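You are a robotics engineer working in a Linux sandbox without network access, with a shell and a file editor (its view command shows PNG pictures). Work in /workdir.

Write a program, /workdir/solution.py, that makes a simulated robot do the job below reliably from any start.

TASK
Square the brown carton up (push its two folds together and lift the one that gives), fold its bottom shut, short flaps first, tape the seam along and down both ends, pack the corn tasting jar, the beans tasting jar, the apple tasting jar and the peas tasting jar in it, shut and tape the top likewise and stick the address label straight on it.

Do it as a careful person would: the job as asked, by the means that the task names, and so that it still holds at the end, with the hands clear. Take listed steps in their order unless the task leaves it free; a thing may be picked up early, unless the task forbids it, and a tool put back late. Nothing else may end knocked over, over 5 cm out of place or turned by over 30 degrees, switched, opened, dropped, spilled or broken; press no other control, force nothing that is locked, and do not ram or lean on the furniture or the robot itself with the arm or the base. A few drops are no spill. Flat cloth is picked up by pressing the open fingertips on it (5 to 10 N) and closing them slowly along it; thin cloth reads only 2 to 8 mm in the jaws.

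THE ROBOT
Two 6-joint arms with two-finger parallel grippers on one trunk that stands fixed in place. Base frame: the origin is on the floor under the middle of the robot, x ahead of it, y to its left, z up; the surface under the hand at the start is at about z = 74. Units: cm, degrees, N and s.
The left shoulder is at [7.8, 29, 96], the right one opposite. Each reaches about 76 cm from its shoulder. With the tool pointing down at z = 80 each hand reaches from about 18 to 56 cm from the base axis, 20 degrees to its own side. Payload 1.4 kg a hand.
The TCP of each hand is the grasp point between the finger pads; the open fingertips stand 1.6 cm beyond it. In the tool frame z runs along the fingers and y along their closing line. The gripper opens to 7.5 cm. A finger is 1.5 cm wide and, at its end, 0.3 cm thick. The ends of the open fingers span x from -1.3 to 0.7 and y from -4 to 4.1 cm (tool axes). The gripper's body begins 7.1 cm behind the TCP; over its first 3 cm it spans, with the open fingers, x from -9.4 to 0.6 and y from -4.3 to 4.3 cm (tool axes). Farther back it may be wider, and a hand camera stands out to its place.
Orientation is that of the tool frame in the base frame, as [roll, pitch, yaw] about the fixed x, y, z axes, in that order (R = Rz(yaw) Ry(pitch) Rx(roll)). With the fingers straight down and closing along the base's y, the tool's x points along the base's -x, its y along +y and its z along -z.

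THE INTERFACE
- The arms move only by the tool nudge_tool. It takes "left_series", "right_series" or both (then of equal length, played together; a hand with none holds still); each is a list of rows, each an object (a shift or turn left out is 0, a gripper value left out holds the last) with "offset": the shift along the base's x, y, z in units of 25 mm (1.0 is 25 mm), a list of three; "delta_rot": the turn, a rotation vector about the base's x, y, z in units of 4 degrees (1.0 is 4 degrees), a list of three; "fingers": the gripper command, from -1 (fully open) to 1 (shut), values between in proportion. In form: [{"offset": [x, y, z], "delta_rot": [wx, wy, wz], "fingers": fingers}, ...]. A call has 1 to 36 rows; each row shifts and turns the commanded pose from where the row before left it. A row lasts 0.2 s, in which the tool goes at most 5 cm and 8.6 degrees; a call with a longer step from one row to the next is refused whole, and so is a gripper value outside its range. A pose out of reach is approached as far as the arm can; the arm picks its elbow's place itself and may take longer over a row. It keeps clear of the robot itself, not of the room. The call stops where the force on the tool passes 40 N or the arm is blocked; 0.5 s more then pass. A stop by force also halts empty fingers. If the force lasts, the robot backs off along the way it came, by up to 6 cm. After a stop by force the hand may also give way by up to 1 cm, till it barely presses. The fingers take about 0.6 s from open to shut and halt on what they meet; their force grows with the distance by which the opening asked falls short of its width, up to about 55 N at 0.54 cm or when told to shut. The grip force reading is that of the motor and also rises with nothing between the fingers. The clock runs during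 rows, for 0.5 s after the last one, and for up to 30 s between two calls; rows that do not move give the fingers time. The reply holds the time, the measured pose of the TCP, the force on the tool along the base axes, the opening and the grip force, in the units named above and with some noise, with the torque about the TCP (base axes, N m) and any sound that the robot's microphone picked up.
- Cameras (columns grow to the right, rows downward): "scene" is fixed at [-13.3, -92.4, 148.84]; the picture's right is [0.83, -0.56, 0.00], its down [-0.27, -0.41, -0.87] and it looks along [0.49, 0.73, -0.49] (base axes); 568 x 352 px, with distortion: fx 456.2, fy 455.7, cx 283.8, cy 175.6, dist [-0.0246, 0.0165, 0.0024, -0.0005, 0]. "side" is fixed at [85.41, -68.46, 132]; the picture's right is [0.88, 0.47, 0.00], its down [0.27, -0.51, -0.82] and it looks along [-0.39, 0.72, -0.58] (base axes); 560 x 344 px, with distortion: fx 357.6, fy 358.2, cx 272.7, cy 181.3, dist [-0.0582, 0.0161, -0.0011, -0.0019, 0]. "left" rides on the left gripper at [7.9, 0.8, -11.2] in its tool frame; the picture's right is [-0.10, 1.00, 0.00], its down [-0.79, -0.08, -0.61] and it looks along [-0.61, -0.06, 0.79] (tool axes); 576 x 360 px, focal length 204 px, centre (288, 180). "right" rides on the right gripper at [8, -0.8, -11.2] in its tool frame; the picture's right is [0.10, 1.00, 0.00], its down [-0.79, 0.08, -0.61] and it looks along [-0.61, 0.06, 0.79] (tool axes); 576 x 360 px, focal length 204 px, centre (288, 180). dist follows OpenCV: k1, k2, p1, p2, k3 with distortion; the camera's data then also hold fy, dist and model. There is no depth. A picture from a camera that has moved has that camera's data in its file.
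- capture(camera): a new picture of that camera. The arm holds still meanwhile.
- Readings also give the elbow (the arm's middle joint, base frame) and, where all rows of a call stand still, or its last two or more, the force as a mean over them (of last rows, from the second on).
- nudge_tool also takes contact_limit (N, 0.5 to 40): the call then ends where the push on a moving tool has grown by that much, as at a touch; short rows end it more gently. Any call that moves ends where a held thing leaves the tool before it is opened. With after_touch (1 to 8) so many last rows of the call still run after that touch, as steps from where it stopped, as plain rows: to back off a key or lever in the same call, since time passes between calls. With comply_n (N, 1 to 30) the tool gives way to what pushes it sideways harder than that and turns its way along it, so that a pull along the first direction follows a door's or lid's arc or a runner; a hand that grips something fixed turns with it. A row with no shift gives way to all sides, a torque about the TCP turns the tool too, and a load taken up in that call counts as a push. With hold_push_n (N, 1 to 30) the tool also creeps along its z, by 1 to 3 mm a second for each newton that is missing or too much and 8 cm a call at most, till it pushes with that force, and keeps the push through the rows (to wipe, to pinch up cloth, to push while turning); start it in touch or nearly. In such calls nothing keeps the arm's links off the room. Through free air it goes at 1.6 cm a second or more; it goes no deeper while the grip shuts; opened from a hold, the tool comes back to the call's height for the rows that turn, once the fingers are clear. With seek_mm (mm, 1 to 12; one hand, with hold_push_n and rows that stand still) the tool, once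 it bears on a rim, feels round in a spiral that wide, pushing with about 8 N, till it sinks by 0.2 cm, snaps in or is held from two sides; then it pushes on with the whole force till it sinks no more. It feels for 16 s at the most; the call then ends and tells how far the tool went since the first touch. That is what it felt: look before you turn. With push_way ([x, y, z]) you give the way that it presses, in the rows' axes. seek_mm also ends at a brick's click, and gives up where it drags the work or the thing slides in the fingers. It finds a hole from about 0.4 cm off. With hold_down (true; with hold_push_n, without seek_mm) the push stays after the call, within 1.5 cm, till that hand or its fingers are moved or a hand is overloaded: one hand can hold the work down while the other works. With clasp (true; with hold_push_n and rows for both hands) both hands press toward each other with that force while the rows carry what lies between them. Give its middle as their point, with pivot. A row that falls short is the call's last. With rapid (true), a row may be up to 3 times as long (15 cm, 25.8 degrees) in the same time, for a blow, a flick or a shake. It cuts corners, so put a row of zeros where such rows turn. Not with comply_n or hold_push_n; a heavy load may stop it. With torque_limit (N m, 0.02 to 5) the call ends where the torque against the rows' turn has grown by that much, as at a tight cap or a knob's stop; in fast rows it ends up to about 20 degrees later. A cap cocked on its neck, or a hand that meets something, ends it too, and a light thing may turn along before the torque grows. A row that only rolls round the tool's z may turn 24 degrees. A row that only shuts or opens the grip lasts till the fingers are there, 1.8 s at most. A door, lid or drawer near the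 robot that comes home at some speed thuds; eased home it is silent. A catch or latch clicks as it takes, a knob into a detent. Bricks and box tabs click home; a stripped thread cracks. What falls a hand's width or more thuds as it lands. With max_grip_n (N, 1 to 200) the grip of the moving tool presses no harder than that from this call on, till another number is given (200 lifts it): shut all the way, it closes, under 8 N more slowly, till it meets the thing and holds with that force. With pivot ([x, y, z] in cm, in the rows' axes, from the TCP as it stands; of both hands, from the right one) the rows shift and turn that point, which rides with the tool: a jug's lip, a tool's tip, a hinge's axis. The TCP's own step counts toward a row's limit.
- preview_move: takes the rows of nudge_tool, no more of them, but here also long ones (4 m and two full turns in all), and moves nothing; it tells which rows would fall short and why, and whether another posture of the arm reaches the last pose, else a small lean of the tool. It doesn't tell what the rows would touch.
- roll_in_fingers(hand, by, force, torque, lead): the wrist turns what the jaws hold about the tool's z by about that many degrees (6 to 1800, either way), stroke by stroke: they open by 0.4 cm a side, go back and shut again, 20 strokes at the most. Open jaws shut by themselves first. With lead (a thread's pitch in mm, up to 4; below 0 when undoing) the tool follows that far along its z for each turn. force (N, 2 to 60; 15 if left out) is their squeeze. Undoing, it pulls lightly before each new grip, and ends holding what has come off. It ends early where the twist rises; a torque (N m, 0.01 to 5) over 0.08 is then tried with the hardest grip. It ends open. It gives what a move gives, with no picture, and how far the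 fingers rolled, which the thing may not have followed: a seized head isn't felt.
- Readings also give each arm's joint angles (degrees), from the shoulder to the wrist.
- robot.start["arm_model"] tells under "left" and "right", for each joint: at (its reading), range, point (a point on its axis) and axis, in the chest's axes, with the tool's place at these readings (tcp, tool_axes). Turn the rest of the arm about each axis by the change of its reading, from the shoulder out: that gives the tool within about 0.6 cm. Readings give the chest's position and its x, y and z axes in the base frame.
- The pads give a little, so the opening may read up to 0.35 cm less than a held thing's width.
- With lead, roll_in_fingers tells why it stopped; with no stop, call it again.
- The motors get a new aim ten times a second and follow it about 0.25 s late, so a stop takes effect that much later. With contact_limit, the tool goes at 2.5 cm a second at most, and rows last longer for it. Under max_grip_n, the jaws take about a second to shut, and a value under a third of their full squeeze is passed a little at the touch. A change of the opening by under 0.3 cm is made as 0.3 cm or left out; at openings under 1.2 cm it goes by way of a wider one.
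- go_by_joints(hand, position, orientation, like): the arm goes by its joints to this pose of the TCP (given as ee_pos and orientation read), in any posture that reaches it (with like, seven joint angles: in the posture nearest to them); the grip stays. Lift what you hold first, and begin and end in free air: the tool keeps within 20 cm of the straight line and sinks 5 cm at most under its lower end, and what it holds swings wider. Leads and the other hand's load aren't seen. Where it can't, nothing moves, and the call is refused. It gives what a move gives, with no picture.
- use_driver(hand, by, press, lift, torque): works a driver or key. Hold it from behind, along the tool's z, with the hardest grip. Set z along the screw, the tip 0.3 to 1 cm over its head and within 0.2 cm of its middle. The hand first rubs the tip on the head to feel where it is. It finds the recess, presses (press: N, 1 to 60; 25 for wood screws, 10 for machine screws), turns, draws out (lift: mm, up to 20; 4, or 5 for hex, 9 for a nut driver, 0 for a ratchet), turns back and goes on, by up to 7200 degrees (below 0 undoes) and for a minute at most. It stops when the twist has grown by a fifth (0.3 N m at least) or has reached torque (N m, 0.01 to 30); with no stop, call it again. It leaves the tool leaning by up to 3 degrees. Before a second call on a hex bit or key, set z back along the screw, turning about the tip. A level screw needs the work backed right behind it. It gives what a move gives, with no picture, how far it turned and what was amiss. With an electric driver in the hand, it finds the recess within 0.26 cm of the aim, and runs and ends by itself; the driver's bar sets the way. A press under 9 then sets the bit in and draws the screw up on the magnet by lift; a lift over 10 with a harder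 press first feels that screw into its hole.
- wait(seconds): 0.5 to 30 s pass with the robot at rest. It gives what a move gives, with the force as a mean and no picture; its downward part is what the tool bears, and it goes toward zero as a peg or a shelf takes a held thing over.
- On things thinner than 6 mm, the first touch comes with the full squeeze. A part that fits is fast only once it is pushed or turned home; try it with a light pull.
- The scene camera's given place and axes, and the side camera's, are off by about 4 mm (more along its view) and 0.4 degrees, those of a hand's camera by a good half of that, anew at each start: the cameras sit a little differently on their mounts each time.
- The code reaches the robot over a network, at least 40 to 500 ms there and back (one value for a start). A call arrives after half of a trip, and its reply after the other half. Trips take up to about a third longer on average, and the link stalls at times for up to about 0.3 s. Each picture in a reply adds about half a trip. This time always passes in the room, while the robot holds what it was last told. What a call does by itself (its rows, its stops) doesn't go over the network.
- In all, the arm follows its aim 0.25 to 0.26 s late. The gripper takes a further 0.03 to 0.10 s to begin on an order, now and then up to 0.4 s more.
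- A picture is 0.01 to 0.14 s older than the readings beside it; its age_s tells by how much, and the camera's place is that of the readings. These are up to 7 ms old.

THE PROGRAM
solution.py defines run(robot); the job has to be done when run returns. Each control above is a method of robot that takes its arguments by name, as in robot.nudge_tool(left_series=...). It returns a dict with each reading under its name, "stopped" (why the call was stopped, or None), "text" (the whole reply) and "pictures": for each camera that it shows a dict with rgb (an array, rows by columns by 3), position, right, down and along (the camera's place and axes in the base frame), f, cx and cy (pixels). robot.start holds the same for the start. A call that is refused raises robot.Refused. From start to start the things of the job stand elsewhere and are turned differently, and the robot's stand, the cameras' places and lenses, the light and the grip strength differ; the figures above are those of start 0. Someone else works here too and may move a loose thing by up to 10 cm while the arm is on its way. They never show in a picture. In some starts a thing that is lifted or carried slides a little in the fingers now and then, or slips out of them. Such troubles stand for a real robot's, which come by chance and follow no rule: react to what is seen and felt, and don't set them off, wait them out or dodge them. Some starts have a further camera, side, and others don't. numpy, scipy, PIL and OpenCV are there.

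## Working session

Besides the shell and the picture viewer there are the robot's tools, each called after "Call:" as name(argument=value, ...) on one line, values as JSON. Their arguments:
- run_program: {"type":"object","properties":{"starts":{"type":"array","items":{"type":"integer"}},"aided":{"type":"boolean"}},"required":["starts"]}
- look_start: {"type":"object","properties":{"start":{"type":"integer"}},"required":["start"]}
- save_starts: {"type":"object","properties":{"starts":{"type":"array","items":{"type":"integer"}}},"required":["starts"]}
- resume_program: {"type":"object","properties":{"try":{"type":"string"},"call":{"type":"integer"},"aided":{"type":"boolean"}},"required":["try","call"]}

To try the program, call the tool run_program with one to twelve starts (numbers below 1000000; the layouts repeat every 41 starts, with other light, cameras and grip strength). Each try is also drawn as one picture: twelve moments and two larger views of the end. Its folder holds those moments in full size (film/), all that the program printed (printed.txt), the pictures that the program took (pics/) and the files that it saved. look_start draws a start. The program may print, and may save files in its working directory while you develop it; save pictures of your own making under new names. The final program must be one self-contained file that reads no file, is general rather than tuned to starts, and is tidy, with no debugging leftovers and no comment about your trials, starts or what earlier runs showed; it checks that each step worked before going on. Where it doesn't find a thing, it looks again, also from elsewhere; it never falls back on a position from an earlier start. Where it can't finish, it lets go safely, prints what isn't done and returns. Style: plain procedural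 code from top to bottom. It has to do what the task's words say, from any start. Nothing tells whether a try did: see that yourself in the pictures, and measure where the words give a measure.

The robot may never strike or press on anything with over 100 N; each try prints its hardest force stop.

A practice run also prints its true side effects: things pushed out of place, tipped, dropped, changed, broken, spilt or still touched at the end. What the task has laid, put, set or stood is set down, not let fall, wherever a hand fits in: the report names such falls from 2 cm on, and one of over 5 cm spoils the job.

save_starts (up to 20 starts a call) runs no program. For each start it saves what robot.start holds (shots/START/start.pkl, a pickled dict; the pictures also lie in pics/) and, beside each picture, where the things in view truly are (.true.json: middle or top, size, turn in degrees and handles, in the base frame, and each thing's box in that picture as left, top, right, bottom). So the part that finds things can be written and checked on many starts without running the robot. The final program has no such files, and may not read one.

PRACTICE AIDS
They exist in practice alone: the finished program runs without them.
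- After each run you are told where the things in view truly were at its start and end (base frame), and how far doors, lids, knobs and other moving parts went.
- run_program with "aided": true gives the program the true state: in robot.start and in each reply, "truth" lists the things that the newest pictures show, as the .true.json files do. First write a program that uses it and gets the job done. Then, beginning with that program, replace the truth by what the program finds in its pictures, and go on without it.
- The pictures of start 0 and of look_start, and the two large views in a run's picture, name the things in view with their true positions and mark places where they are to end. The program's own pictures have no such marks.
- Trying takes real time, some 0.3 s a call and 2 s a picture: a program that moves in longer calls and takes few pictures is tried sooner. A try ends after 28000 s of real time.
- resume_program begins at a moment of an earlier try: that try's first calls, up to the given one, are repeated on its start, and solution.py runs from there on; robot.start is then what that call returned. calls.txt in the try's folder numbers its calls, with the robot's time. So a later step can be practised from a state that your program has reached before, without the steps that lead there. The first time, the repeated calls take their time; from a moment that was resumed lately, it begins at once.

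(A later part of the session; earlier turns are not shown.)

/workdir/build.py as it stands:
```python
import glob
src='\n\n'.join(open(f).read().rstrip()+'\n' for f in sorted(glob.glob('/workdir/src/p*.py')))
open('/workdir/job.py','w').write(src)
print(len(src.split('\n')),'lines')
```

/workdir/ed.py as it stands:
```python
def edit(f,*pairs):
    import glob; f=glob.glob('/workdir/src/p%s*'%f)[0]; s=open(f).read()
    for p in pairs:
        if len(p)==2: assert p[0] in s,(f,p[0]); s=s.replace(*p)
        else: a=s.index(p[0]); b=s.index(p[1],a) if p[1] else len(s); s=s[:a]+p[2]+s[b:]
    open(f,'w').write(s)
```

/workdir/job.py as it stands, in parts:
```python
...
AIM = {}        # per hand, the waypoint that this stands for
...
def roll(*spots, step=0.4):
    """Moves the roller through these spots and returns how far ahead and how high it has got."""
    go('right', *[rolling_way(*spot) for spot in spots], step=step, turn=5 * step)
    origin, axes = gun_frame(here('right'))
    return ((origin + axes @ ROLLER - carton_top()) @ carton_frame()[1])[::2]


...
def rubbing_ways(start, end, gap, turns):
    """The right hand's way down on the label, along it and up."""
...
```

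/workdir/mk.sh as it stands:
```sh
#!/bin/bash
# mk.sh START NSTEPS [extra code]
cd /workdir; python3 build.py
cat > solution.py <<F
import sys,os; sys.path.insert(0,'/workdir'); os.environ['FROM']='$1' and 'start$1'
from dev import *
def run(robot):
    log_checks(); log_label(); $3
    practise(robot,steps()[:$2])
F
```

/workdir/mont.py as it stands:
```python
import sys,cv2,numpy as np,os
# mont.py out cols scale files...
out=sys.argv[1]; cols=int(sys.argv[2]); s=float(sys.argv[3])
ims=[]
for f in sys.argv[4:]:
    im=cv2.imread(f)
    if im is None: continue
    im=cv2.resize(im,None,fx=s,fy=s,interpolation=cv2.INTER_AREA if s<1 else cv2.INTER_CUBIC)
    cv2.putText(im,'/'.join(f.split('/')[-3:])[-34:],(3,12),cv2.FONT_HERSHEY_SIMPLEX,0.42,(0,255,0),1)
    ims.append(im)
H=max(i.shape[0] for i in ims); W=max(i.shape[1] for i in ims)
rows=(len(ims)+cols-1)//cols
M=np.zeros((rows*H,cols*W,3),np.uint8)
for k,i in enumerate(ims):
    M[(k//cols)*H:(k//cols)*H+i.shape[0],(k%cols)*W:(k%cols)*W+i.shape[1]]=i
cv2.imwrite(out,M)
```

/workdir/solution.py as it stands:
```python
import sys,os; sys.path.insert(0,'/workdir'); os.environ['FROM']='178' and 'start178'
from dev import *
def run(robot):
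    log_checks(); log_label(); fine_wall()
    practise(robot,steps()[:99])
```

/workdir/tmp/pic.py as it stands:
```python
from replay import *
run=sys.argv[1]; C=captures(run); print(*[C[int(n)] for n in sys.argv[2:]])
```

Call:
resume_program(try="140_start178", call=639, aided=true)

```text
start 178: the program ran to its end; ended at 1230 s after 136 calls; force stops 0; side effects: none; picture: runs/141_start178/film.png
truly, at the start (base frame, cm): brown carton middle [41.7, -15.4, 74.2], turned -87.0 degrees; corn tasting jar middle [29.2, 25.0, 77.9], turned -88.0 degrees; brown carton inside top [37.7, -15.6, 81.1], turned -87.0 degrees; beans tasting jar middle [29.5, 16.0, 77.9], turned -88.0 degrees; apple tasting jar middle [37.8, 25.4, 77.9], turned -88.0 degrees; peas tasting jar middle [38.1, 16.4, 77.9], turned -88.0 degrees; address label middle [48.8, 13.6, 81.5], turned -113.0 degrees; brown carton left bottom flap middle [33.9, -13.0, 74.8], turned to 0.0 degrees (shut 90.0, open 0.0); brown carton front bottom flap middle [33.7, -15.8, 74.2], turned to 0.0 degrees (shut 90.0, open 0.0); tasting jar board middle [33.7, 20.7, 74.4], turned -88.0 degrees; brown carton left wall middle [41.5, -12.6, 74.8], turned to 2.0 degrees (shut 90.0, open 0.0); brown carton left top flap middle [49.1, -12.2, 74.8], turned to 0.0 degrees (shut 90.0, open 0.0); label feeder middle [51.9, 12.4, 77.7], turned -113.0 degrees; brown carton front top flap middle [49.7, -14.9, 74.2], turned to 0.0 degrees (shut 90.0, open 0.0); brown carton back bottom flap middle [34.4, -29.3, 75.0], turned to 0.0 degrees (shut 90.0, open 0.0); brown carton back wall middle [42.4, -28.8, 75.0], turned to 178.0 degrees (shut 90.0, open 0.0)
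truly, at the end (base frame, cm): brown carton middle [47.1, -14.3, 78.7], turned -163.0 degrees; address label middle [44.7, -3.9, 83.5], turned -73.0 degrees; brown carton right top flap middle [39.1, -9.5, 82.9], turned to 90.0 degrees (shut 90.0, open 0.0); brown carton front top flap middle [46.0, -11.0, 83.3], turned to 90.2 degrees (shut 90.0, open 0.0); brown carton back top flap middle [44.0, -4.3, 83.3], turned to 90.3 degrees (shut 90.0, open 0.0); brown carton right wall middle [35.8, -10.5, 78.7], turned to 89.8 degrees (shut 90.0, open 0.0); brown carton back wall middle [43.0, -1.0, 78.7], turned to 90.2 degrees (shut 90.0, open 0.0); tasting jar board middle [33.7, 20.7, 74.4], turned -88.0 degrees; label feeder middle [51.9, 12.4, 77.7], turned -113.0 degrees; black hose plug middle [53.9, 28.1, 75.6], turned -35.0 degrees; black hose plug middle [53.8, 31.9, 75.6], turned 37.0 degrees; yellow hose plug middle [53.7, 35.7, 75.6], turned -12.0 degrees; yellow hose plug middle [53.6, 39.5, 75.6], turned 14.0 degrees; black hose middle [64.2, 30.2, 75.3]; carton leaflet middle [79.8, -10.1, 87.3], turned -91.0 degrees; red tape gun middle [45.5, -47.5, 76.9], turned 20.0 degrees
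truly, parts that move: brown carton left bottom flap turns from 90 (shut) to 0 (open) degrees: 0 at the start, 0 to 105.1 on the way, 89.7 at the end; brown carton front bottom flap turns from 90 (shut) to 0 (open) degrees: 0 at the start, 0 to 90.4 on the way, 90 at the end; brown carton left wall turns from 90 (shut) to 0 (open) degrees: 2 at the start, 2 to 135 on the way, 89.8 at the end; brown carton left top flap turns from 90 (shut) to 0 (open) degrees: 0 at the start, -2 to 105.6 on the way, 90 at the end; brown carton front top flap turns from 90 (shut) to 0 (open) degrees: 0 at the start, -19.4 to 90.4 on the way, 90.2 at the end; brown carton back bottom flap turns from 90 (shut) to 0 (open) degrees: 0 at the start, -23.3 to 90.4 on the way, 90 at the end; brown carton back wall turns from 90 (shut) to 0 (open) degrees: 178 at the start, 45 to 178 on the way, 90.2 at the end; brown carton right bottom flap turns from 90 (shut) to 0 (open) degrees: -0 at the start, -0 to 97 on the way, 89.7 at the end
done
```

```bash
cd /workdir; cut -c1-200 runs/141_start178/log.txt
```

```text
see 0.44 n645 t995 est 40.6 -10.9 y-28 s89 86 53 87 52 | true d0.7 0.2 0.0 r0 0 0 s89 87 52 87 52
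see 0.39 n654 t1011 est 44.3 -8.1 y12 s89 85 53 85 49 | true d0.9 0.2 0.0 r0 0 0 s89 87 51 87 52
see 0.39 n660 t1016 est 44.4 -8.0 y11 s91 85 53 85 51 | true d0.7 0.0 0.0 r0 0 1 s89 87 51 87 52
see 0.40 n669 t1032 est 44.1 -7.9 y16 s91 87 53 84 49 | true d0.9 0.2 0.0 r0 0 0 s89 87 51 87 52
see 0.50 n682 t1046 est 44.4 -7.7 y16 s89 88 54 88 52 | true d0.6 0.1 0.0 r0 0 0 s89 87 51 87 52
inhand 685 0.42 [-0.5 -0.3  0.3] True
inhand 687 0.44 [-0.5 -0.4 -0.2] True
see 0.39 n691 t1058 est 44.4 -8.0 y16 s89 90 91 89 90 | true d0.7 0.4 0.0 r0 0 1 s89 90 90 90 90
fine [-11.3  -3.8] []
fine [-11.3  -4.3] []
fine [-11.3  -4.8] ['heard: rip']
  NOTE 715 heard: snap, rip
fine [-11.3  -5.2] ['heard: snap, rip']
fine [-11.3  -5.8] []
fine [-11.3  -6.3] ['heard: rip']
fine [-11.3  -7. ] []
  NOTE 723 heard: snap
inhand 727 0.47 [-0.5 -0.4  0.8] True
inhand 729 0.45 [-0.5 -0.3  0.5] True
see 0.47 n738 t1144 est 44.4 -8.0 y16 s89 90 90 90 90 | true d0.7 0.3 0.0 r0 0 1 s89 90 90 90 90
shown [1.48 1.47 1.46 1.5  1.44 1.43]
shown [1.48 1.48 1.48 1.48 1.5  1.5 ]
== taped2 n739 t1146
label n754 exp [43.3 -4.9 91.4] 16.3 seen [43.4 -5.1 16.9] 0.45 true [44.6, -4.6, 91.0] 17.0 [89.4, 92.6] 754
see 0.46 n754 t1169 est 44.4 -8.0 y16 s89 90 90 90 90 | true d0.7 0.3 0.0 r0 0 1 s89 90 90 90 90
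see 0.44 n774 t1228 est 44.3 -7.9 y16 s91 90 90 90 90 | true d0.8 0.2 0.0 r0 0 0 s89 ? 90 90 90
label n774 exp [43.4 -4.7 83.4] 16.6 seen [43.9 -4.2 15.8] 0.51 true [44.7, -3.9, 83.5] 17.0 [83.4, 83.5] 774
== labelled n775 t1229
```

```bash
cd /workdir; cat crop.py | head -20; ./py tmp/pic.py 141_start178 716 717; ls runs/141_start178/pics | head -50 | tr '\n' ' '
```

```text
# crop.py out cols scale cx cy cz halfpx files... : crops round a base-frame point
import sys,cv2,numpy as np,json
out=sys.argv[1]; cols=int(sys.argv[2]); s=float(sys.argv[3]); P=np.array(list(map(float,sys.argv[4:7]))); hw=int(sys.argv[7]); ims=[]
for f in sys.argv[8:]:
    im=cv2.imread(f); j=json.load(open(f[:-4]+'.json')); d=P-j['position']
    u=int(j['cx']+j['f']*(d@j['right'])/(d@j['along'])); v=int(j['cy']+j['f']*(d@j['down'])/(d@j['along']))
    im=cv2.copyMakeBorder(im,400,400,400,400,cv2.BORDER_CONSTANT)[400+v-int(hw*.8):400+v+int(hw*.8),400+u-hw:400+u+hw]
    im=cv2.resize(im,None,fx=s,fy=s,interpolation=cv2.INTER_CUBIC); cv2.putText(im,f.split('/')[-1][:-4],(3,12),0,0.45,(0,255,0),1); ims.append(im)
while len(ims)%cols: ims.append(ims[0]*0)
cv2.imwrite(out,np.vstack([np.hstack(ims[i:i+cols]) for i in range(0,len(ims),cols)]))
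/workdir/runs/141_start178/pics/770_scene.png /workdir/runs/141_start178/pics/771_right.png
696_left.json 696_left.png 697_right.json 697_right.png 698_scene.json 698_scene.png 699_side.json 699_side.png 706_right.json 706_right.png 707_scene.json 707_scene.png 708_side.json 708_side.png 711_left.json 711_left.png 712_right.json 712_right.png 713_scene.json 713_scene.png 714_side.json 714_side.png 721_right.json 721_right.png 722_scene.json 722_scene.png 723_side.json 723_side.png 725_right.json 725_right.png 726_right.json 726_right.png 733_left.json 733_left.png 734_right.json 734_right.png 735_scene.json 735_scene.png 736_side.json 736_side.png 739_right.json 739_right.png 741_right.json 741_right.png 742_left.json 742_left.png 743_right.json 743_right.png 744_scene.json 744_scene.png 
```

```bash
cd /workdir; ./py crop.py tmp/a.png 2 6 33 -11 81 50 runs/141_start178/pics/770_scene.png runs/141_start178/pics/744_scene.png; ./py mont.py tmp/b.png 2 1.1 runs/141_start178/pics/771_right.png $(./py tmp/pic.py 141_start178 736)
```

```text
(no output)
```

View /workdir/tmp/a.png

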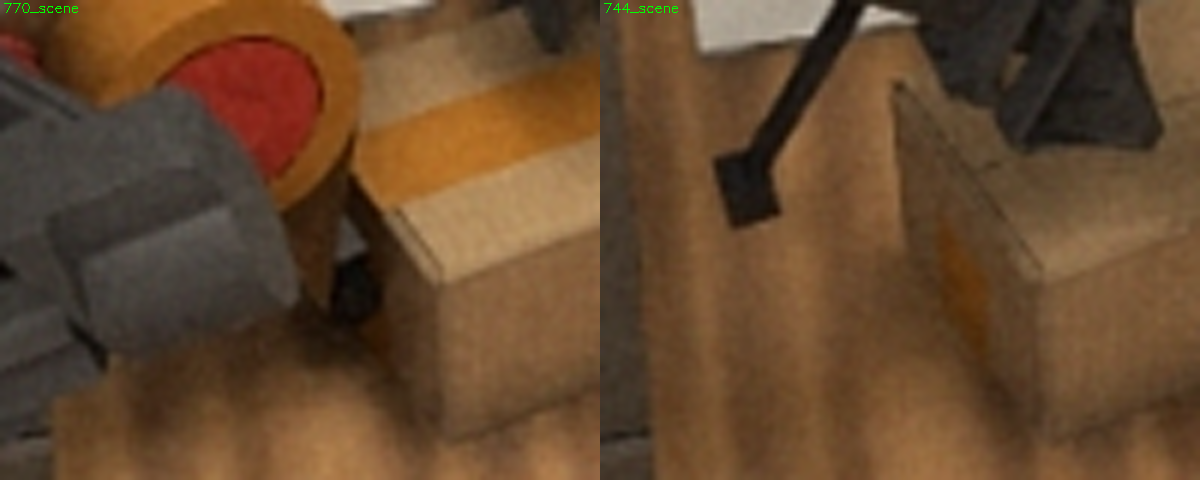

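View /workdir/tmp/b.png

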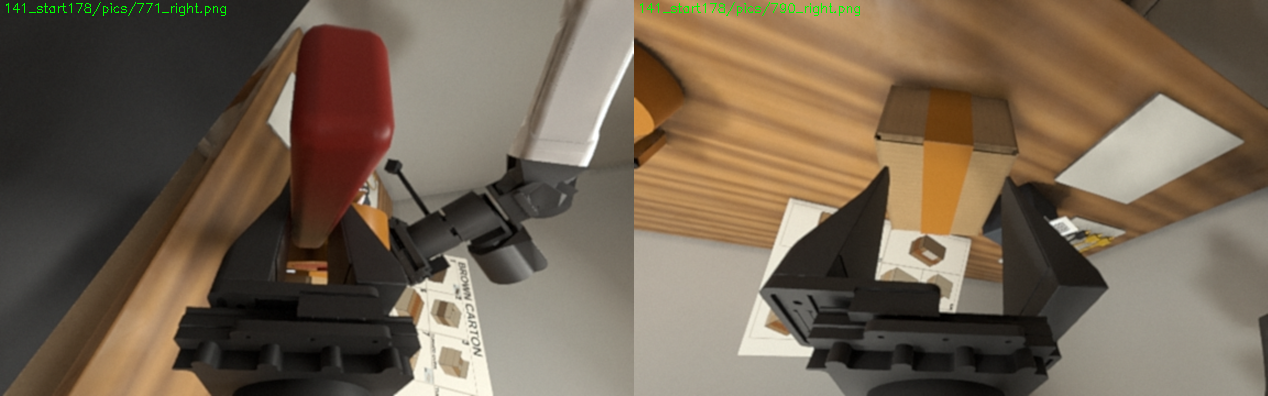

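```bash
cd /workdir; ./py - <<'E'
from ed import edit
edit(8,("""    over = np.clip(over, 0.5, 1.7)
""","""    over = np.clip(over, 0.5, 1.7)
    for wall in wall - np.arange(0, 2.5, 0.6):
        if roll((wall, over - 3, 51))[1] < over - 1.8:
            break
"""))
E
./mk.sh 179 99; grep "==" runs/140_start179/log.txt | tail -2;  grep "==\|FAILED" runs/140_start169/log.txt | tail -5
```

```text
2363 lines
== peas n468 t734
== failed n487 t763
== peas n483 t913
== short2 n526 t996
== folded2 n570 t1085
FAILED taped2 n632 Blocked('a move was cut short') tape_seam:2045 run_tape:1971
== failed n633 t1192
```

Call:
resume_program(try="140_start179", call=468, aided=true)

```text
start 179: the program ran to its end; ended at 1106 s after 214 calls; force stops 0; side effects: none; picture: runs/142_start179/film.png
truly, at the start (base frame, cm): brown carton middle [39.9, -13.2, 74.2], turned -58.0 degrees; corn tasting jar middle [35.3, 14.3, 77.9], turned 82.0 degrees; brown carton inside top [36.5, -15.4, 81.1], turned -58.0 degrees; beans tasting jar middle [36.6, 23.3, 77.9], turned 82.0 degrees; apple tasting jar middle [26.8, 15.5, 77.9], turned 82.0 degrees; peas tasting jar middle [28.1, 24.5, 77.9], turned 82.0 degrees; address label middle [47.0, 18.4, 81.5], turned -91.0 degrees; tasting jar board middle [31.7, 19.4, 74.4], turned 82.0 degrees; label feeder middle [50.3, 18.3, 77.7], turned -91.0 degrees; brown carton left bottom flap middle [32.0, -15.0, 74.8], turned to 0.0 degrees (shut 90.0, open 0.0); brown carton left wall middle [38.4, -10.9, 74.8], turned to 2.0 degrees (shut 90.0, open 0.0); black hose plug middle [48.9, 35.1, 75.6], turned -31.0 degrees; brown carton front bottom flap middle [33.1, -17.5, 74.2], turned to 0.0 degrees (shut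 90.0, open 0.0); black hose plug middle [48.6, 38.9, 75.6], turned 42.0 degrees; brown carton left top flap middle [44.8, -6.8, 74.8], turned to 0.0 degrees (shut 90.0, open 0.0); yellow hose plug middle [48.2, 42.7, 75.6], turned -8.0 degrees
truly, at the end (base frame, cm): brown carton middle [45.9, -14.0, 78.7], turned -164.0 degrees; address label middle [43.4, -4.0, 83.5], turned -76.0 degrees; brown carton right top flap middle [38.0, -9.0, 82.9], turned to 90.0 degrees (shut 90.0, open 0.0); brown carton front top flap middle [45.0, -10.7, 83.3], turned to 90.3 degrees (shut 90.0, open 0.0); brown carton back top flap middle [43.1, -3.9, 83.3], turned to 90.3 degrees (shut 90.0, open 0.0); brown carton left top flap middle [50.0, -5.6, 82.9], turned to 90.0 degrees (shut 90.0, open 0.0); brown carton right wall middle [34.7, -9.9, 78.7], turned to 89.8 degrees (shut 90.0, open 0.0); brown carton back wall middle [42.2, -0.6, 78.7], turned to 90.2 degrees (shut 90.0, open 0.0); brown carton left wall middle [53.4, -4.7, 78.7], turned to 89.8 degrees (shut 90.0, open 0.0); tasting jar board middle [31.7, 19.4, 74.4], turned 82.0 degrees; label feeder middle [50.3, 18.3, 77.7], turned -91.0 degrees; black hose plug middle [48.9, 35.1, 75.6], turned -31.0 degrees; black hose plug middle [48.6, 38.9, 75.6], turned 42.0 degrees; yellow hose plug middle [48.2, 42.7, 75.6], turned -8.0 degrees; yellow hose plug middle [47.9, 46.5, 75.6], turned 19.0 degrees; carton leaflet middle [73.6, -3.3, 87.3], turned -93.0 degrees
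truly, parts that move: brown carton left bottom flap turns from 90 (shut) to 0 (open) degrees: 0 at the start, 0 to 106.2 on the way, 89.7 at the end; brown carton left wall turns from 90 (shut) to 0 (open) degrees: 2 at the start, 2 to 135 on the way, 89.8 at the end; brown carton front bottom flap turns from 90 (shut) to 0 (open) degrees: 0 at the start, 0 to 90.4 on the way, 90 at the end; brown carton left top flap turns from 90 (shut) to 0 (open) degrees: 0 at the start, 0 to 104.4 on the way, 90 at the end; brown carton back bottom flap turns from 90 (shut) to 0 (open) degrees: 0 at the start, -20.3 to 90.4 on the way, 90 at the end; brown carton right bottom flap turns from 90 (shut) to 0 (open) degrees: -0 at the start, -0 to 98.7 on the way, 89.7 at the end; brown carton back wall turns from 90 (shut) to 0 (open) degrees: 178 at the start, 45 to 178 on the way, 90.2 at the end; brown carton right wall turns from 90 (shut) to 0 (open) degrees: 2 at the start, 2 to 135 on the way, 89.8 at the end
done
```

```bash
cd /workdir; grep -v "^see" runs/142_start179/log.txt | cut -c1-160; ./mk.sh 169 99
```

```text
== short2 n511 t806
== folded2 n555 t879
inhand 601 0.49 [-0.4  0.1  1.1] True
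inhand 603 0.48 [-0.4  0.   0.7] True
  NOTE 628 heard: rip, rip, snap, rip
  NOTE 631 heard: snap
inhand 635 0.45 [-0.4  0.1  1. ] True
inhand 637 0.44 [-0.5  0.1  1.3] True
shown [1.54 1.5  1.48 1.45 1.46 1.45]
shown [1.24 1.28 1.19 1.19 1.29 1.29]
== taped2 n647 t1024
label n661 exp [43.3 -4.7 91.4] 14.8 seen [43.7 -4.6 16.5] 0.51 true [43.2, -4.0, 91.3] 16.0 [89.8, 92.9] 661
  NOTE 666 left: row 5 (row 5: the arm would meet the other arm; short by 0.8 cm and 0.0 degrees)
  NOTE 667 right: row 6 (row 6: the arm would meet the other arm; short by 0.5 cm and 0.0 degrees)
label n681 exp [43.3 -4.8 83.4] 16.5 seen [43.5 -4.5 14.5] 0.60 true [43.4, -4.0, 83.5] 14.0 [83.4, 83.5] 681
== labelled n682 t1106
2363 lines
```

Call:
resume_program(try="140_start169", call=483, aided=true)

```text
start 169: the program ran to its end; ended at 1365 s after 222 calls; force stops 0; side effects: none; picture: runs/143_start169/film.png
truly, at the start (base frame, cm): corn tasting jar middle [44.0, 15.4, 77.9], turned -102.0 degrees; brown carton inside top [49.8, -16.5, 81.1], turned -101.0 degrees; beans tasting jar middle [42.1, 6.6, 77.9], turned -102.0 degrees; apple tasting jar middle [52.4, 13.6, 77.9], turned -102.0 degrees; peas tasting jar middle [50.5, 4.8, 77.9], turned -102.0 degrees; address label middle [63.7, 8.4, 81.5], turned -93.0 degrees; brown carton front bottom flap middle [45.9, -15.7, 74.2], turned to 0.0 degrees (shut 90.0, open 0.0); brown carton back bottom flap middle [43.2, -28.9, 75.0], turned to 0.0 degrees (shut 90.0, open 0.0); brown carton left bottom flap middle [46.8, -13.1, 74.8], turned to 0.0 degrees (shut 90.0, open 0.0); brown carton right bottom flap middle [43.1, -31.7, 74.4], turned to -0.0 degrees (shut 90.0, open 0.0); tasting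 jar board middle [47.3, 10.1, 74.4], turned -102.0 degrees; brown carton back wall middle [51.1, -30.5, 75.0], turned to 178.0 degrees (shut 90.0, open 0.0); brown carton left wall middle [54.3, -14.6, 74.8], turned to 2.0 degrees (shut 90.0, open 0.0); brown carton right wall middle [50.5, -33.2, 74.4], turned to 2.0 degrees (shut 90.0, open 0.0); brown carton left top flap middle [61.7, -16.1, 74.8], turned to 0.0 degrees (shut 90.0, open 0.0); brown carton front top flap middle [61.6, -18.8, 74.2], turned to 0.0 degrees (shut 90.0, open 0.0)
truly, at the end (base frame, cm): brown carton middle [48.1, -18.3, 78.7], turned -169.0 degrees; address label middle [46.2, -7.9, 83.5], turned -80.0 degrees; brown carton right top flap middle [40.6, -12.7, 82.9], turned to 89.9 degrees (shut 90.0, open 0.0); brown carton front top flap middle [47.4, -14.9, 83.3], turned to 90.2 degrees (shut 90.0, open 0.0); brown carton back top flap middle [46.0, -8.1, 83.3], turned to 90.3 degrees (shut 90.0, open 0.0); brown carton left top flap middle [52.8, -10.3, 82.9], turned to 89.9 degrees (shut 90.0, open 0.0); brown carton right wall middle [37.2, -13.4, 78.7], turned to 89.8 degrees (shut 90.0, open 0.0); brown carton back wall middle [45.3, -4.7, 78.7], turned to 90.2 degrees (shut 90.0, open 0.0); brown carton left wall middle [56.2, -9.6, 78.7], turned to 89.8 degrees (shut 90.0, open 0.0); tasting jar board middle [47.3, 10.1, 74.4], turned -102.0 degrees; label feeder middle [67.0, 8.3, 77.7], turned -93.0 degrees; red tape gun middle [52.9, -49.2, 76.9], turned -10.0 degrees; black hose plug middle [66.3, 28.4, 75.6], turned -35.0 degrees; black hose plug middle [66.2, 32.2, 75.6], turned 38.0 degrees; yellow hose plug middle [66.1, 36.0, 75.6], turned -12.0 degrees; yellow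 hose plug middle [66.0, 39.8, 75.6], turned 15.0 degrees
truly, parts that move: brown carton front bottom flap turns from 90 (shut) to 0 (open) degrees: 0 at the start, -0.7 to 90.4 on the way, 90 at the end; brown carton back bottom flap turns from 90 (shut) to 0 (open) degrees: 0 at the start, -7.9 to 90.4 on the way, 90 at the end; brown carton left bottom flap turns from 90 (shut) to 0 (open) degrees: 0 at the start, 0 to 104.2 on the way, 89.7 at the end; brown carton right bottom flap turns from 90 (shut) to 0 (open) degrees: -0 at the start, -0 to 98.9 on the way, 89.7 at the end; brown carton back wall turns from 90 (shut) to 0 (open) degrees: 178 at the start, 45 to 178 on the way, 90.2 at the end; brown carton left wall turns from 90 (shut) to 0 (open) degrees: 2 at the start, 2 to 135 on the way, 89.8 at the end; brown carton right wall turns from 90 (shut) to 0 (open) degrees: 2 at the start, 2 to 135 on the way, 89.8 at the end; brown carton left top flap turns from 90 (shut) to 0 (open) degrees: 0 at the start, 0 to 103 on the way, 89.9 at the end
done
```

```bash
cd /workdir; grep  "NOTE\|label\|STOP" runs/143_start169/log.txt | cut -c1-160; ./py - <<'E'
from ed import edit
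edit('a',("def rubbing_ways(start, end, gap, turns):\n    \"\"\"The right hand's way down on the label, along it and up.\"\"\"","def rubbing_ways(start, end, gap, turns, left):\n    \"\"\"The right hand's way down on the label, along it and up, clear of these waypoints of the left.\"\"\""),
("other=[AIM['left']])[0])","other=left)[0])"),
("rubbing_ways(3, 2, 2.5, range(0, 106, 15))","rubbing_ways(3, 2, 2.5, range(0, 106, 15), [laid[-1]] * 3 + [out, clear, clear])"),
("rubbing_ways(start, end, gap, (0, 15))","rubbing_ways(start, end, gap, (0, 15), [AIM['left']])"))
E
python3 build.py; cp job.py solution.py
```

```text
  NOTE 650 heard: rip, rip, snap, rip
  NOTE 653 heard: snap
label n684 exp [45.7 -8.1 91.4] 11.6 seen [45.8 -8.6 13.6] 0.47 true [45.9, -8.7, 91.3] 12.0 [89.7, 92.8] 684
label n704 exp [45.8 -8.1 83.4] 11.5 seen [46.  -7.7 10.9] 0.54 true [46.2, -7.9, 83.5] 10.0 [83.4, 83.5] 704
== labelled n705 t1364
2363 lines
```

Call:
run_program(starts=[207,220])

```text
start 207: the program ran to its end; ended at 1124 s after 697 calls; force stops 1, the hardest at 45 N; side effects: none; picture: runs/144_start207/film.png
truly, at the start (base frame, cm): corn tasting jar middle [45.8, 28.7, 77.9], turned -170.0 degrees; brown carton inside top [42.3, -4.9, 81.1], turned -93.0 degrees; beans tasting jar middle [36.9, 27.2, 77.9], turned -170.0 degrees; apple tasting jar middle [47.3, 20.3, 77.9], turned -170.0 degrees; peas tasting jar middle [38.4, 18.7, 77.9], turned -170.0 degrees; address label middle [57.9, 15.4, 81.5], turned -86.0 degrees; brown carton front bottom flap middle [38.3, -4.7, 74.2], turned to 0.0 degrees (shut 90.0, open 0.0); brown carton left bottom flap middle [38.8, -1.9, 74.8], turned to 0.0 degrees (shut 90.0, open 0.0); brown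 carton back bottom flap middle [37.6, -18.1, 75.0], turned to 0.0 degrees (shut 90.0, open 0.0); brown carton right bottom flap middle [37.8, -20.9, 74.4], turned to -0.0 degrees (shut 90.0, open 0.0); brown carton left wall middle [46.5, -2.3, 74.8], turned to 2.0 degrees (shut 90.0, open 0.0); brown carton back wall middle [45.6, -18.6, 75.0], turned to 178.0 degrees (shut 90.0, open 0.0); tasting jar board middle [42.1, 23.7, 74.4], turned -170.0 degrees; brown carton right wall middle [45.4, -21.4, 74.4], turned to 2.0 degrees (shut 90.0, open 0.0); brown carton left top flap middle [54.1, -2.8, 74.8], turned to 0.0 degrees (shut 90.0, open 0.0); brown carton front top flap middle [54.3, -5.5, 74.2], turned to 0.0 degrees (shut 90.0, open 0.0)
truly, at the end (base frame, cm): brown carton middle [46.7, -14.9, 78.7], turned -162.0 degrees; address label middle [43.8, -4.8, 83.5], turned -74.0 degrees; tasting jar board middle [42.1, 23.7, 74.4], turned -170.0 degrees; red tape gun middle [48.8, -47.3, 76.9], turned 6.0 degrees; brown carton right top flap middle [38.7, -10.2, 82.9], turned to 90.0 degrees (shut 90.0, open 0.0); brown carton right wall middle [35.4, -11.2, 78.7], turned to 89.9 degrees (shut 90.0, open 0.0); brown carton front top flap middle [45.7, -11.6, 83.3], turned to 90.3 degrees (shut 90.0, open 0.0); black hose plug middle [59.2, 29.7, 75.6], turned -34.0 degrees; black hose plug middle [59.1, 33.5, 75.6], turned 39.0 degrees; brown carton back wall middle [42.5, -1.7, 78.7], turned to 90.1 degrees (shut 90.0, open 0.0); yellow hose plug middle [58.9, 37.3, 75.6], turned -11.0 degrees; brown carton back top flap middle [43.5, -4.9, 83.3], turned to 90.3 degrees (shut 90.0, open 0.0); label feeder middle [61.2, 15.6, 77.7], turned -86.0 degrees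; yellow hose plug middle [58.7, 41.1, 75.6], turned 16.0 degrees; brown carton left top flap middle [50.5, -6.4, 82.9], turned to 90.0 degrees (shut 90.0, open 0.0); brown carton left wall middle [53.8, -5.3, 78.7], turned to 89.9 degrees (shut 90.0, open 0.0)
truly, parts that move: brown carton front bottom flap turns from 90 (shut) to 0 (open) degrees: 0 at the start, -0.1 to 90.4 on the way, 90 at the end; brown carton left bottom flap turns from 90 (shut) to 0 (open) degrees: 0 at the start, 0 to 106.8 on the way, 89.7 at the end; brown carton back bottom flap turns from 90 (shut) to 0 (open) degrees: 0 at the start, -13.3 to 90.4 on the way, 90 at the end; brown carton right bottom flap turns from 90 (shut) to 0 (open) degrees: -0 at the start, -0 to 98.5 on the way, 89.7 at the end; brown carton left wall turns from 90 (shut) to 0 (open) degrees: 2 at the start, 2 to 135 on the way, 89.9 at the end; brown carton back wall turns from 90 (shut) to 0 (open) degrees: 178 at the start, 45 to 178 on the way, 90.1 at the end; brown carton right wall turns from 90 (shut) to 0 (open) degrees: 2 at the start, 2 to 135 on the way, 89.9 at the end; brown carton left top flap turns from 90 (shut) to 0 (open) degrees: 0 at the start, -1.3 to 105.6 on the way, 90 at the end

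start 220: the program ran to its end; ended at 1249 s after 681 calls; force stops 0; side effects: none; picture: runs/144_start220/film.png
truly, at the start (base frame, cm): brown carton middle [39.9, -13.2, 74.2], turned -58.0 degrees; corn tasting jar middle [35.3, 14.4, 77.9], turned 82.0 degrees; brown carton inside top [36.5, -15.4, 81.1], turned -58.0 degrees; beans tasting jar middle [36.6, 23.3, 77.9], turned 82.0 degrees; apple tasting jar middle [26.8, 15.5, 77.9], turned 82.0 degrees; peas tasting jar middle [28.1, 24.5, 77.9], turned 82.0 degrees; address label middle [47.0, 18.4, 81.5], turned -91.0 degrees; brown carton left bottom flap middle [32.0, -15.0, 74.8], turned to 0.0 degrees (shut 90.0, open 0.0); brown carton left wall middle [38.4, -10.9, 74.8], turned to 2.0 degrees (shut 90.0, open 0.0); tasting jar board middle [31.7, 19.4, 74.4], turned 82.0 degrees; brown carton front bottom flap middle [33.1, -17.5, 74.2], turned to 0.0 degrees (shut 90.0, open 0.0); brown carton left top flap middle [44.8, -6.8, 74.8], turned to 0.0 degrees (shut 90.0, open 0.0); brown carton front top flap middle [46.6, -8.9, 74.2], turned to 0.0 degrees (shut 90.0, open 0.0); label feeder middle [50.3, 18.3, 77.7], turned -91.0 degrees; brown carton back bottom flap middle [40.4, -28.9, 75.0], turned to 0.0 degrees (shut 90.0, open 0.0); brown carton back wall middle [47.1, -24.6, 75.0], turned to 178.0 degrees (shut 90.0, open 0.0)
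truly, at the end (base frame, cm): brown carton middle [46.1, -14.2, 78.7], turned -164.0 degrees; address label middle [43.4, -4.3, 83.5], turned -75.0 degrees; tasting jar board middle [31.7, 19.4, 74.4], turned 82.0 degrees; red tape gun middle [43.6, -44.2, 76.9], turned 7.0 degrees; label feeder middle [50.3, 18.3, 77.7], turned -91.0 degrees; black hose plug middle [48.9, 35.1, 75.6], turned -31.0 degrees; black hose plug middle [48.6, 38.9, 75.6], turned 42.0 degrees; yellow hose plug middle [48.2, 42.7, 75.6], turned -8.0 degrees; brown carton right top flap middle [38.2, -9.3, 82.9], turned to 90.0 degrees (shut 90.0, open 0.0); yellow hose plug middle [47.8, 46.5, 75.6], turned 19.0 degrees; brown carton front top flap middle [45.1, -10.9, 83.3], turned to 90.2 degrees (shut 90.0, open 0.0); brown carton right wall middle [34.9, -10.2, 78.7], turned to 89.9 degrees (shut 90.0, open 0.0); brown carton back wall middle [42.3, -0.9, 78.7], turned to 90.1 degrees (shut 90.0, open 0.0); brown carton back top flap middle [43.2, -4.2, 83.3], turned to 90.3 degrees (shut 90.0, open 0.0); black hose middle [59.1, 38.0, 75.3]; short hose board middle [59.7, 41.9, 74.4], turned -84.0 degrees
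truly, parts that move: brown carton left bottom flap turns from 90 (shut) to 0 (open) degrees: 0 at the start, 0 to 106.5 on the way, 89.7 at the end; brown carton left wall turns from 90 (shut) to 0 (open) degrees: 2 at the start, 2 to 135 on the way, 89.9 at the end; brown carton front bottom flap turns from 90 (shut) to 0 (open) degrees: 0 at the start, 0 to 90.4 on the way, 90 at the end; brown carton left top flap turns from 90 (shut) to 0 (open) degrees: 0 at the start, 0 to 105.7 on the way, 90 at the end; brown carton front top flap turns from 90 (shut) to 0 (open) degrees: 0 at the start, -2.7 to 90.4 on the way, 90.2 at the end; brown carton back bottom flap turns from 90 (shut) to 0 (open) degrees: 0 at the start, -20.2 to 90.4 on the way, 90 at the end; brown carton back wall turns from 90 (shut) to 0 (open) degrees: 178 at the start, 45 to 178 on the way, 90.1 at the end; brown carton right bottom flap turns from 90 (shut) to 0 (open) degrees: -0 at the start, -0 to 98.8 on the way, 89.7 at the end
```

```bash
cd /workdir; cat runs/144_*/printed.txt; grep -n -i "stop" runs/144_start207/calls.txt | cut -c1-250; sed -n 1,3p runs/144_start207/calls.txt | cut -c1-200
```

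```text
1 2.4 s nudge_tool
2 4.0 s nudge_tool
3 4.0 s capture
```

View /workdir/runs/144_start207/film.png

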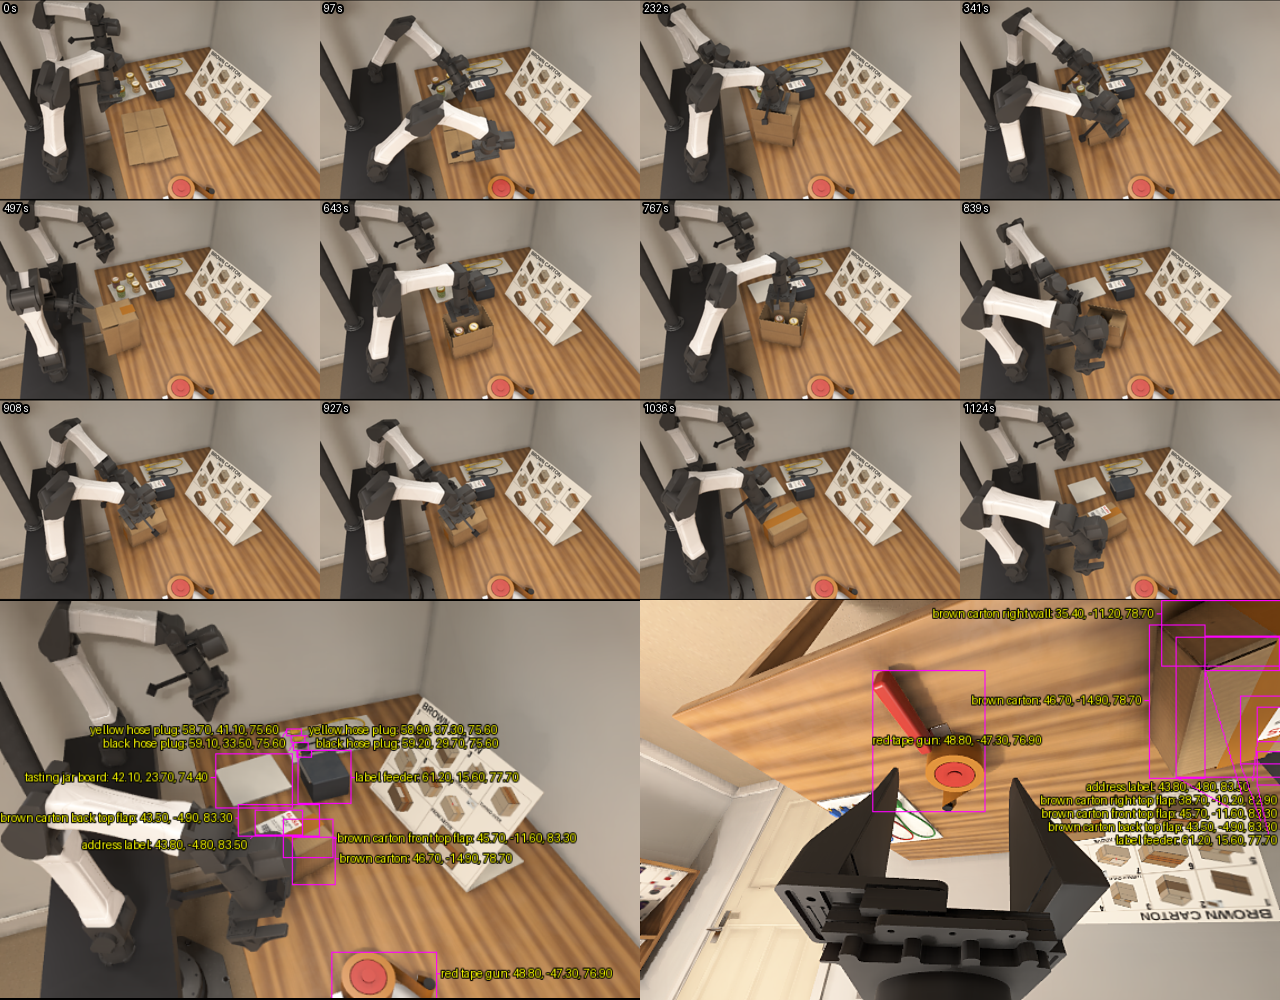

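```bash
cd /workdir; cp job.py tmp/job_144.py; ./mk.sh "" 99
```

```text
2363 lines
```

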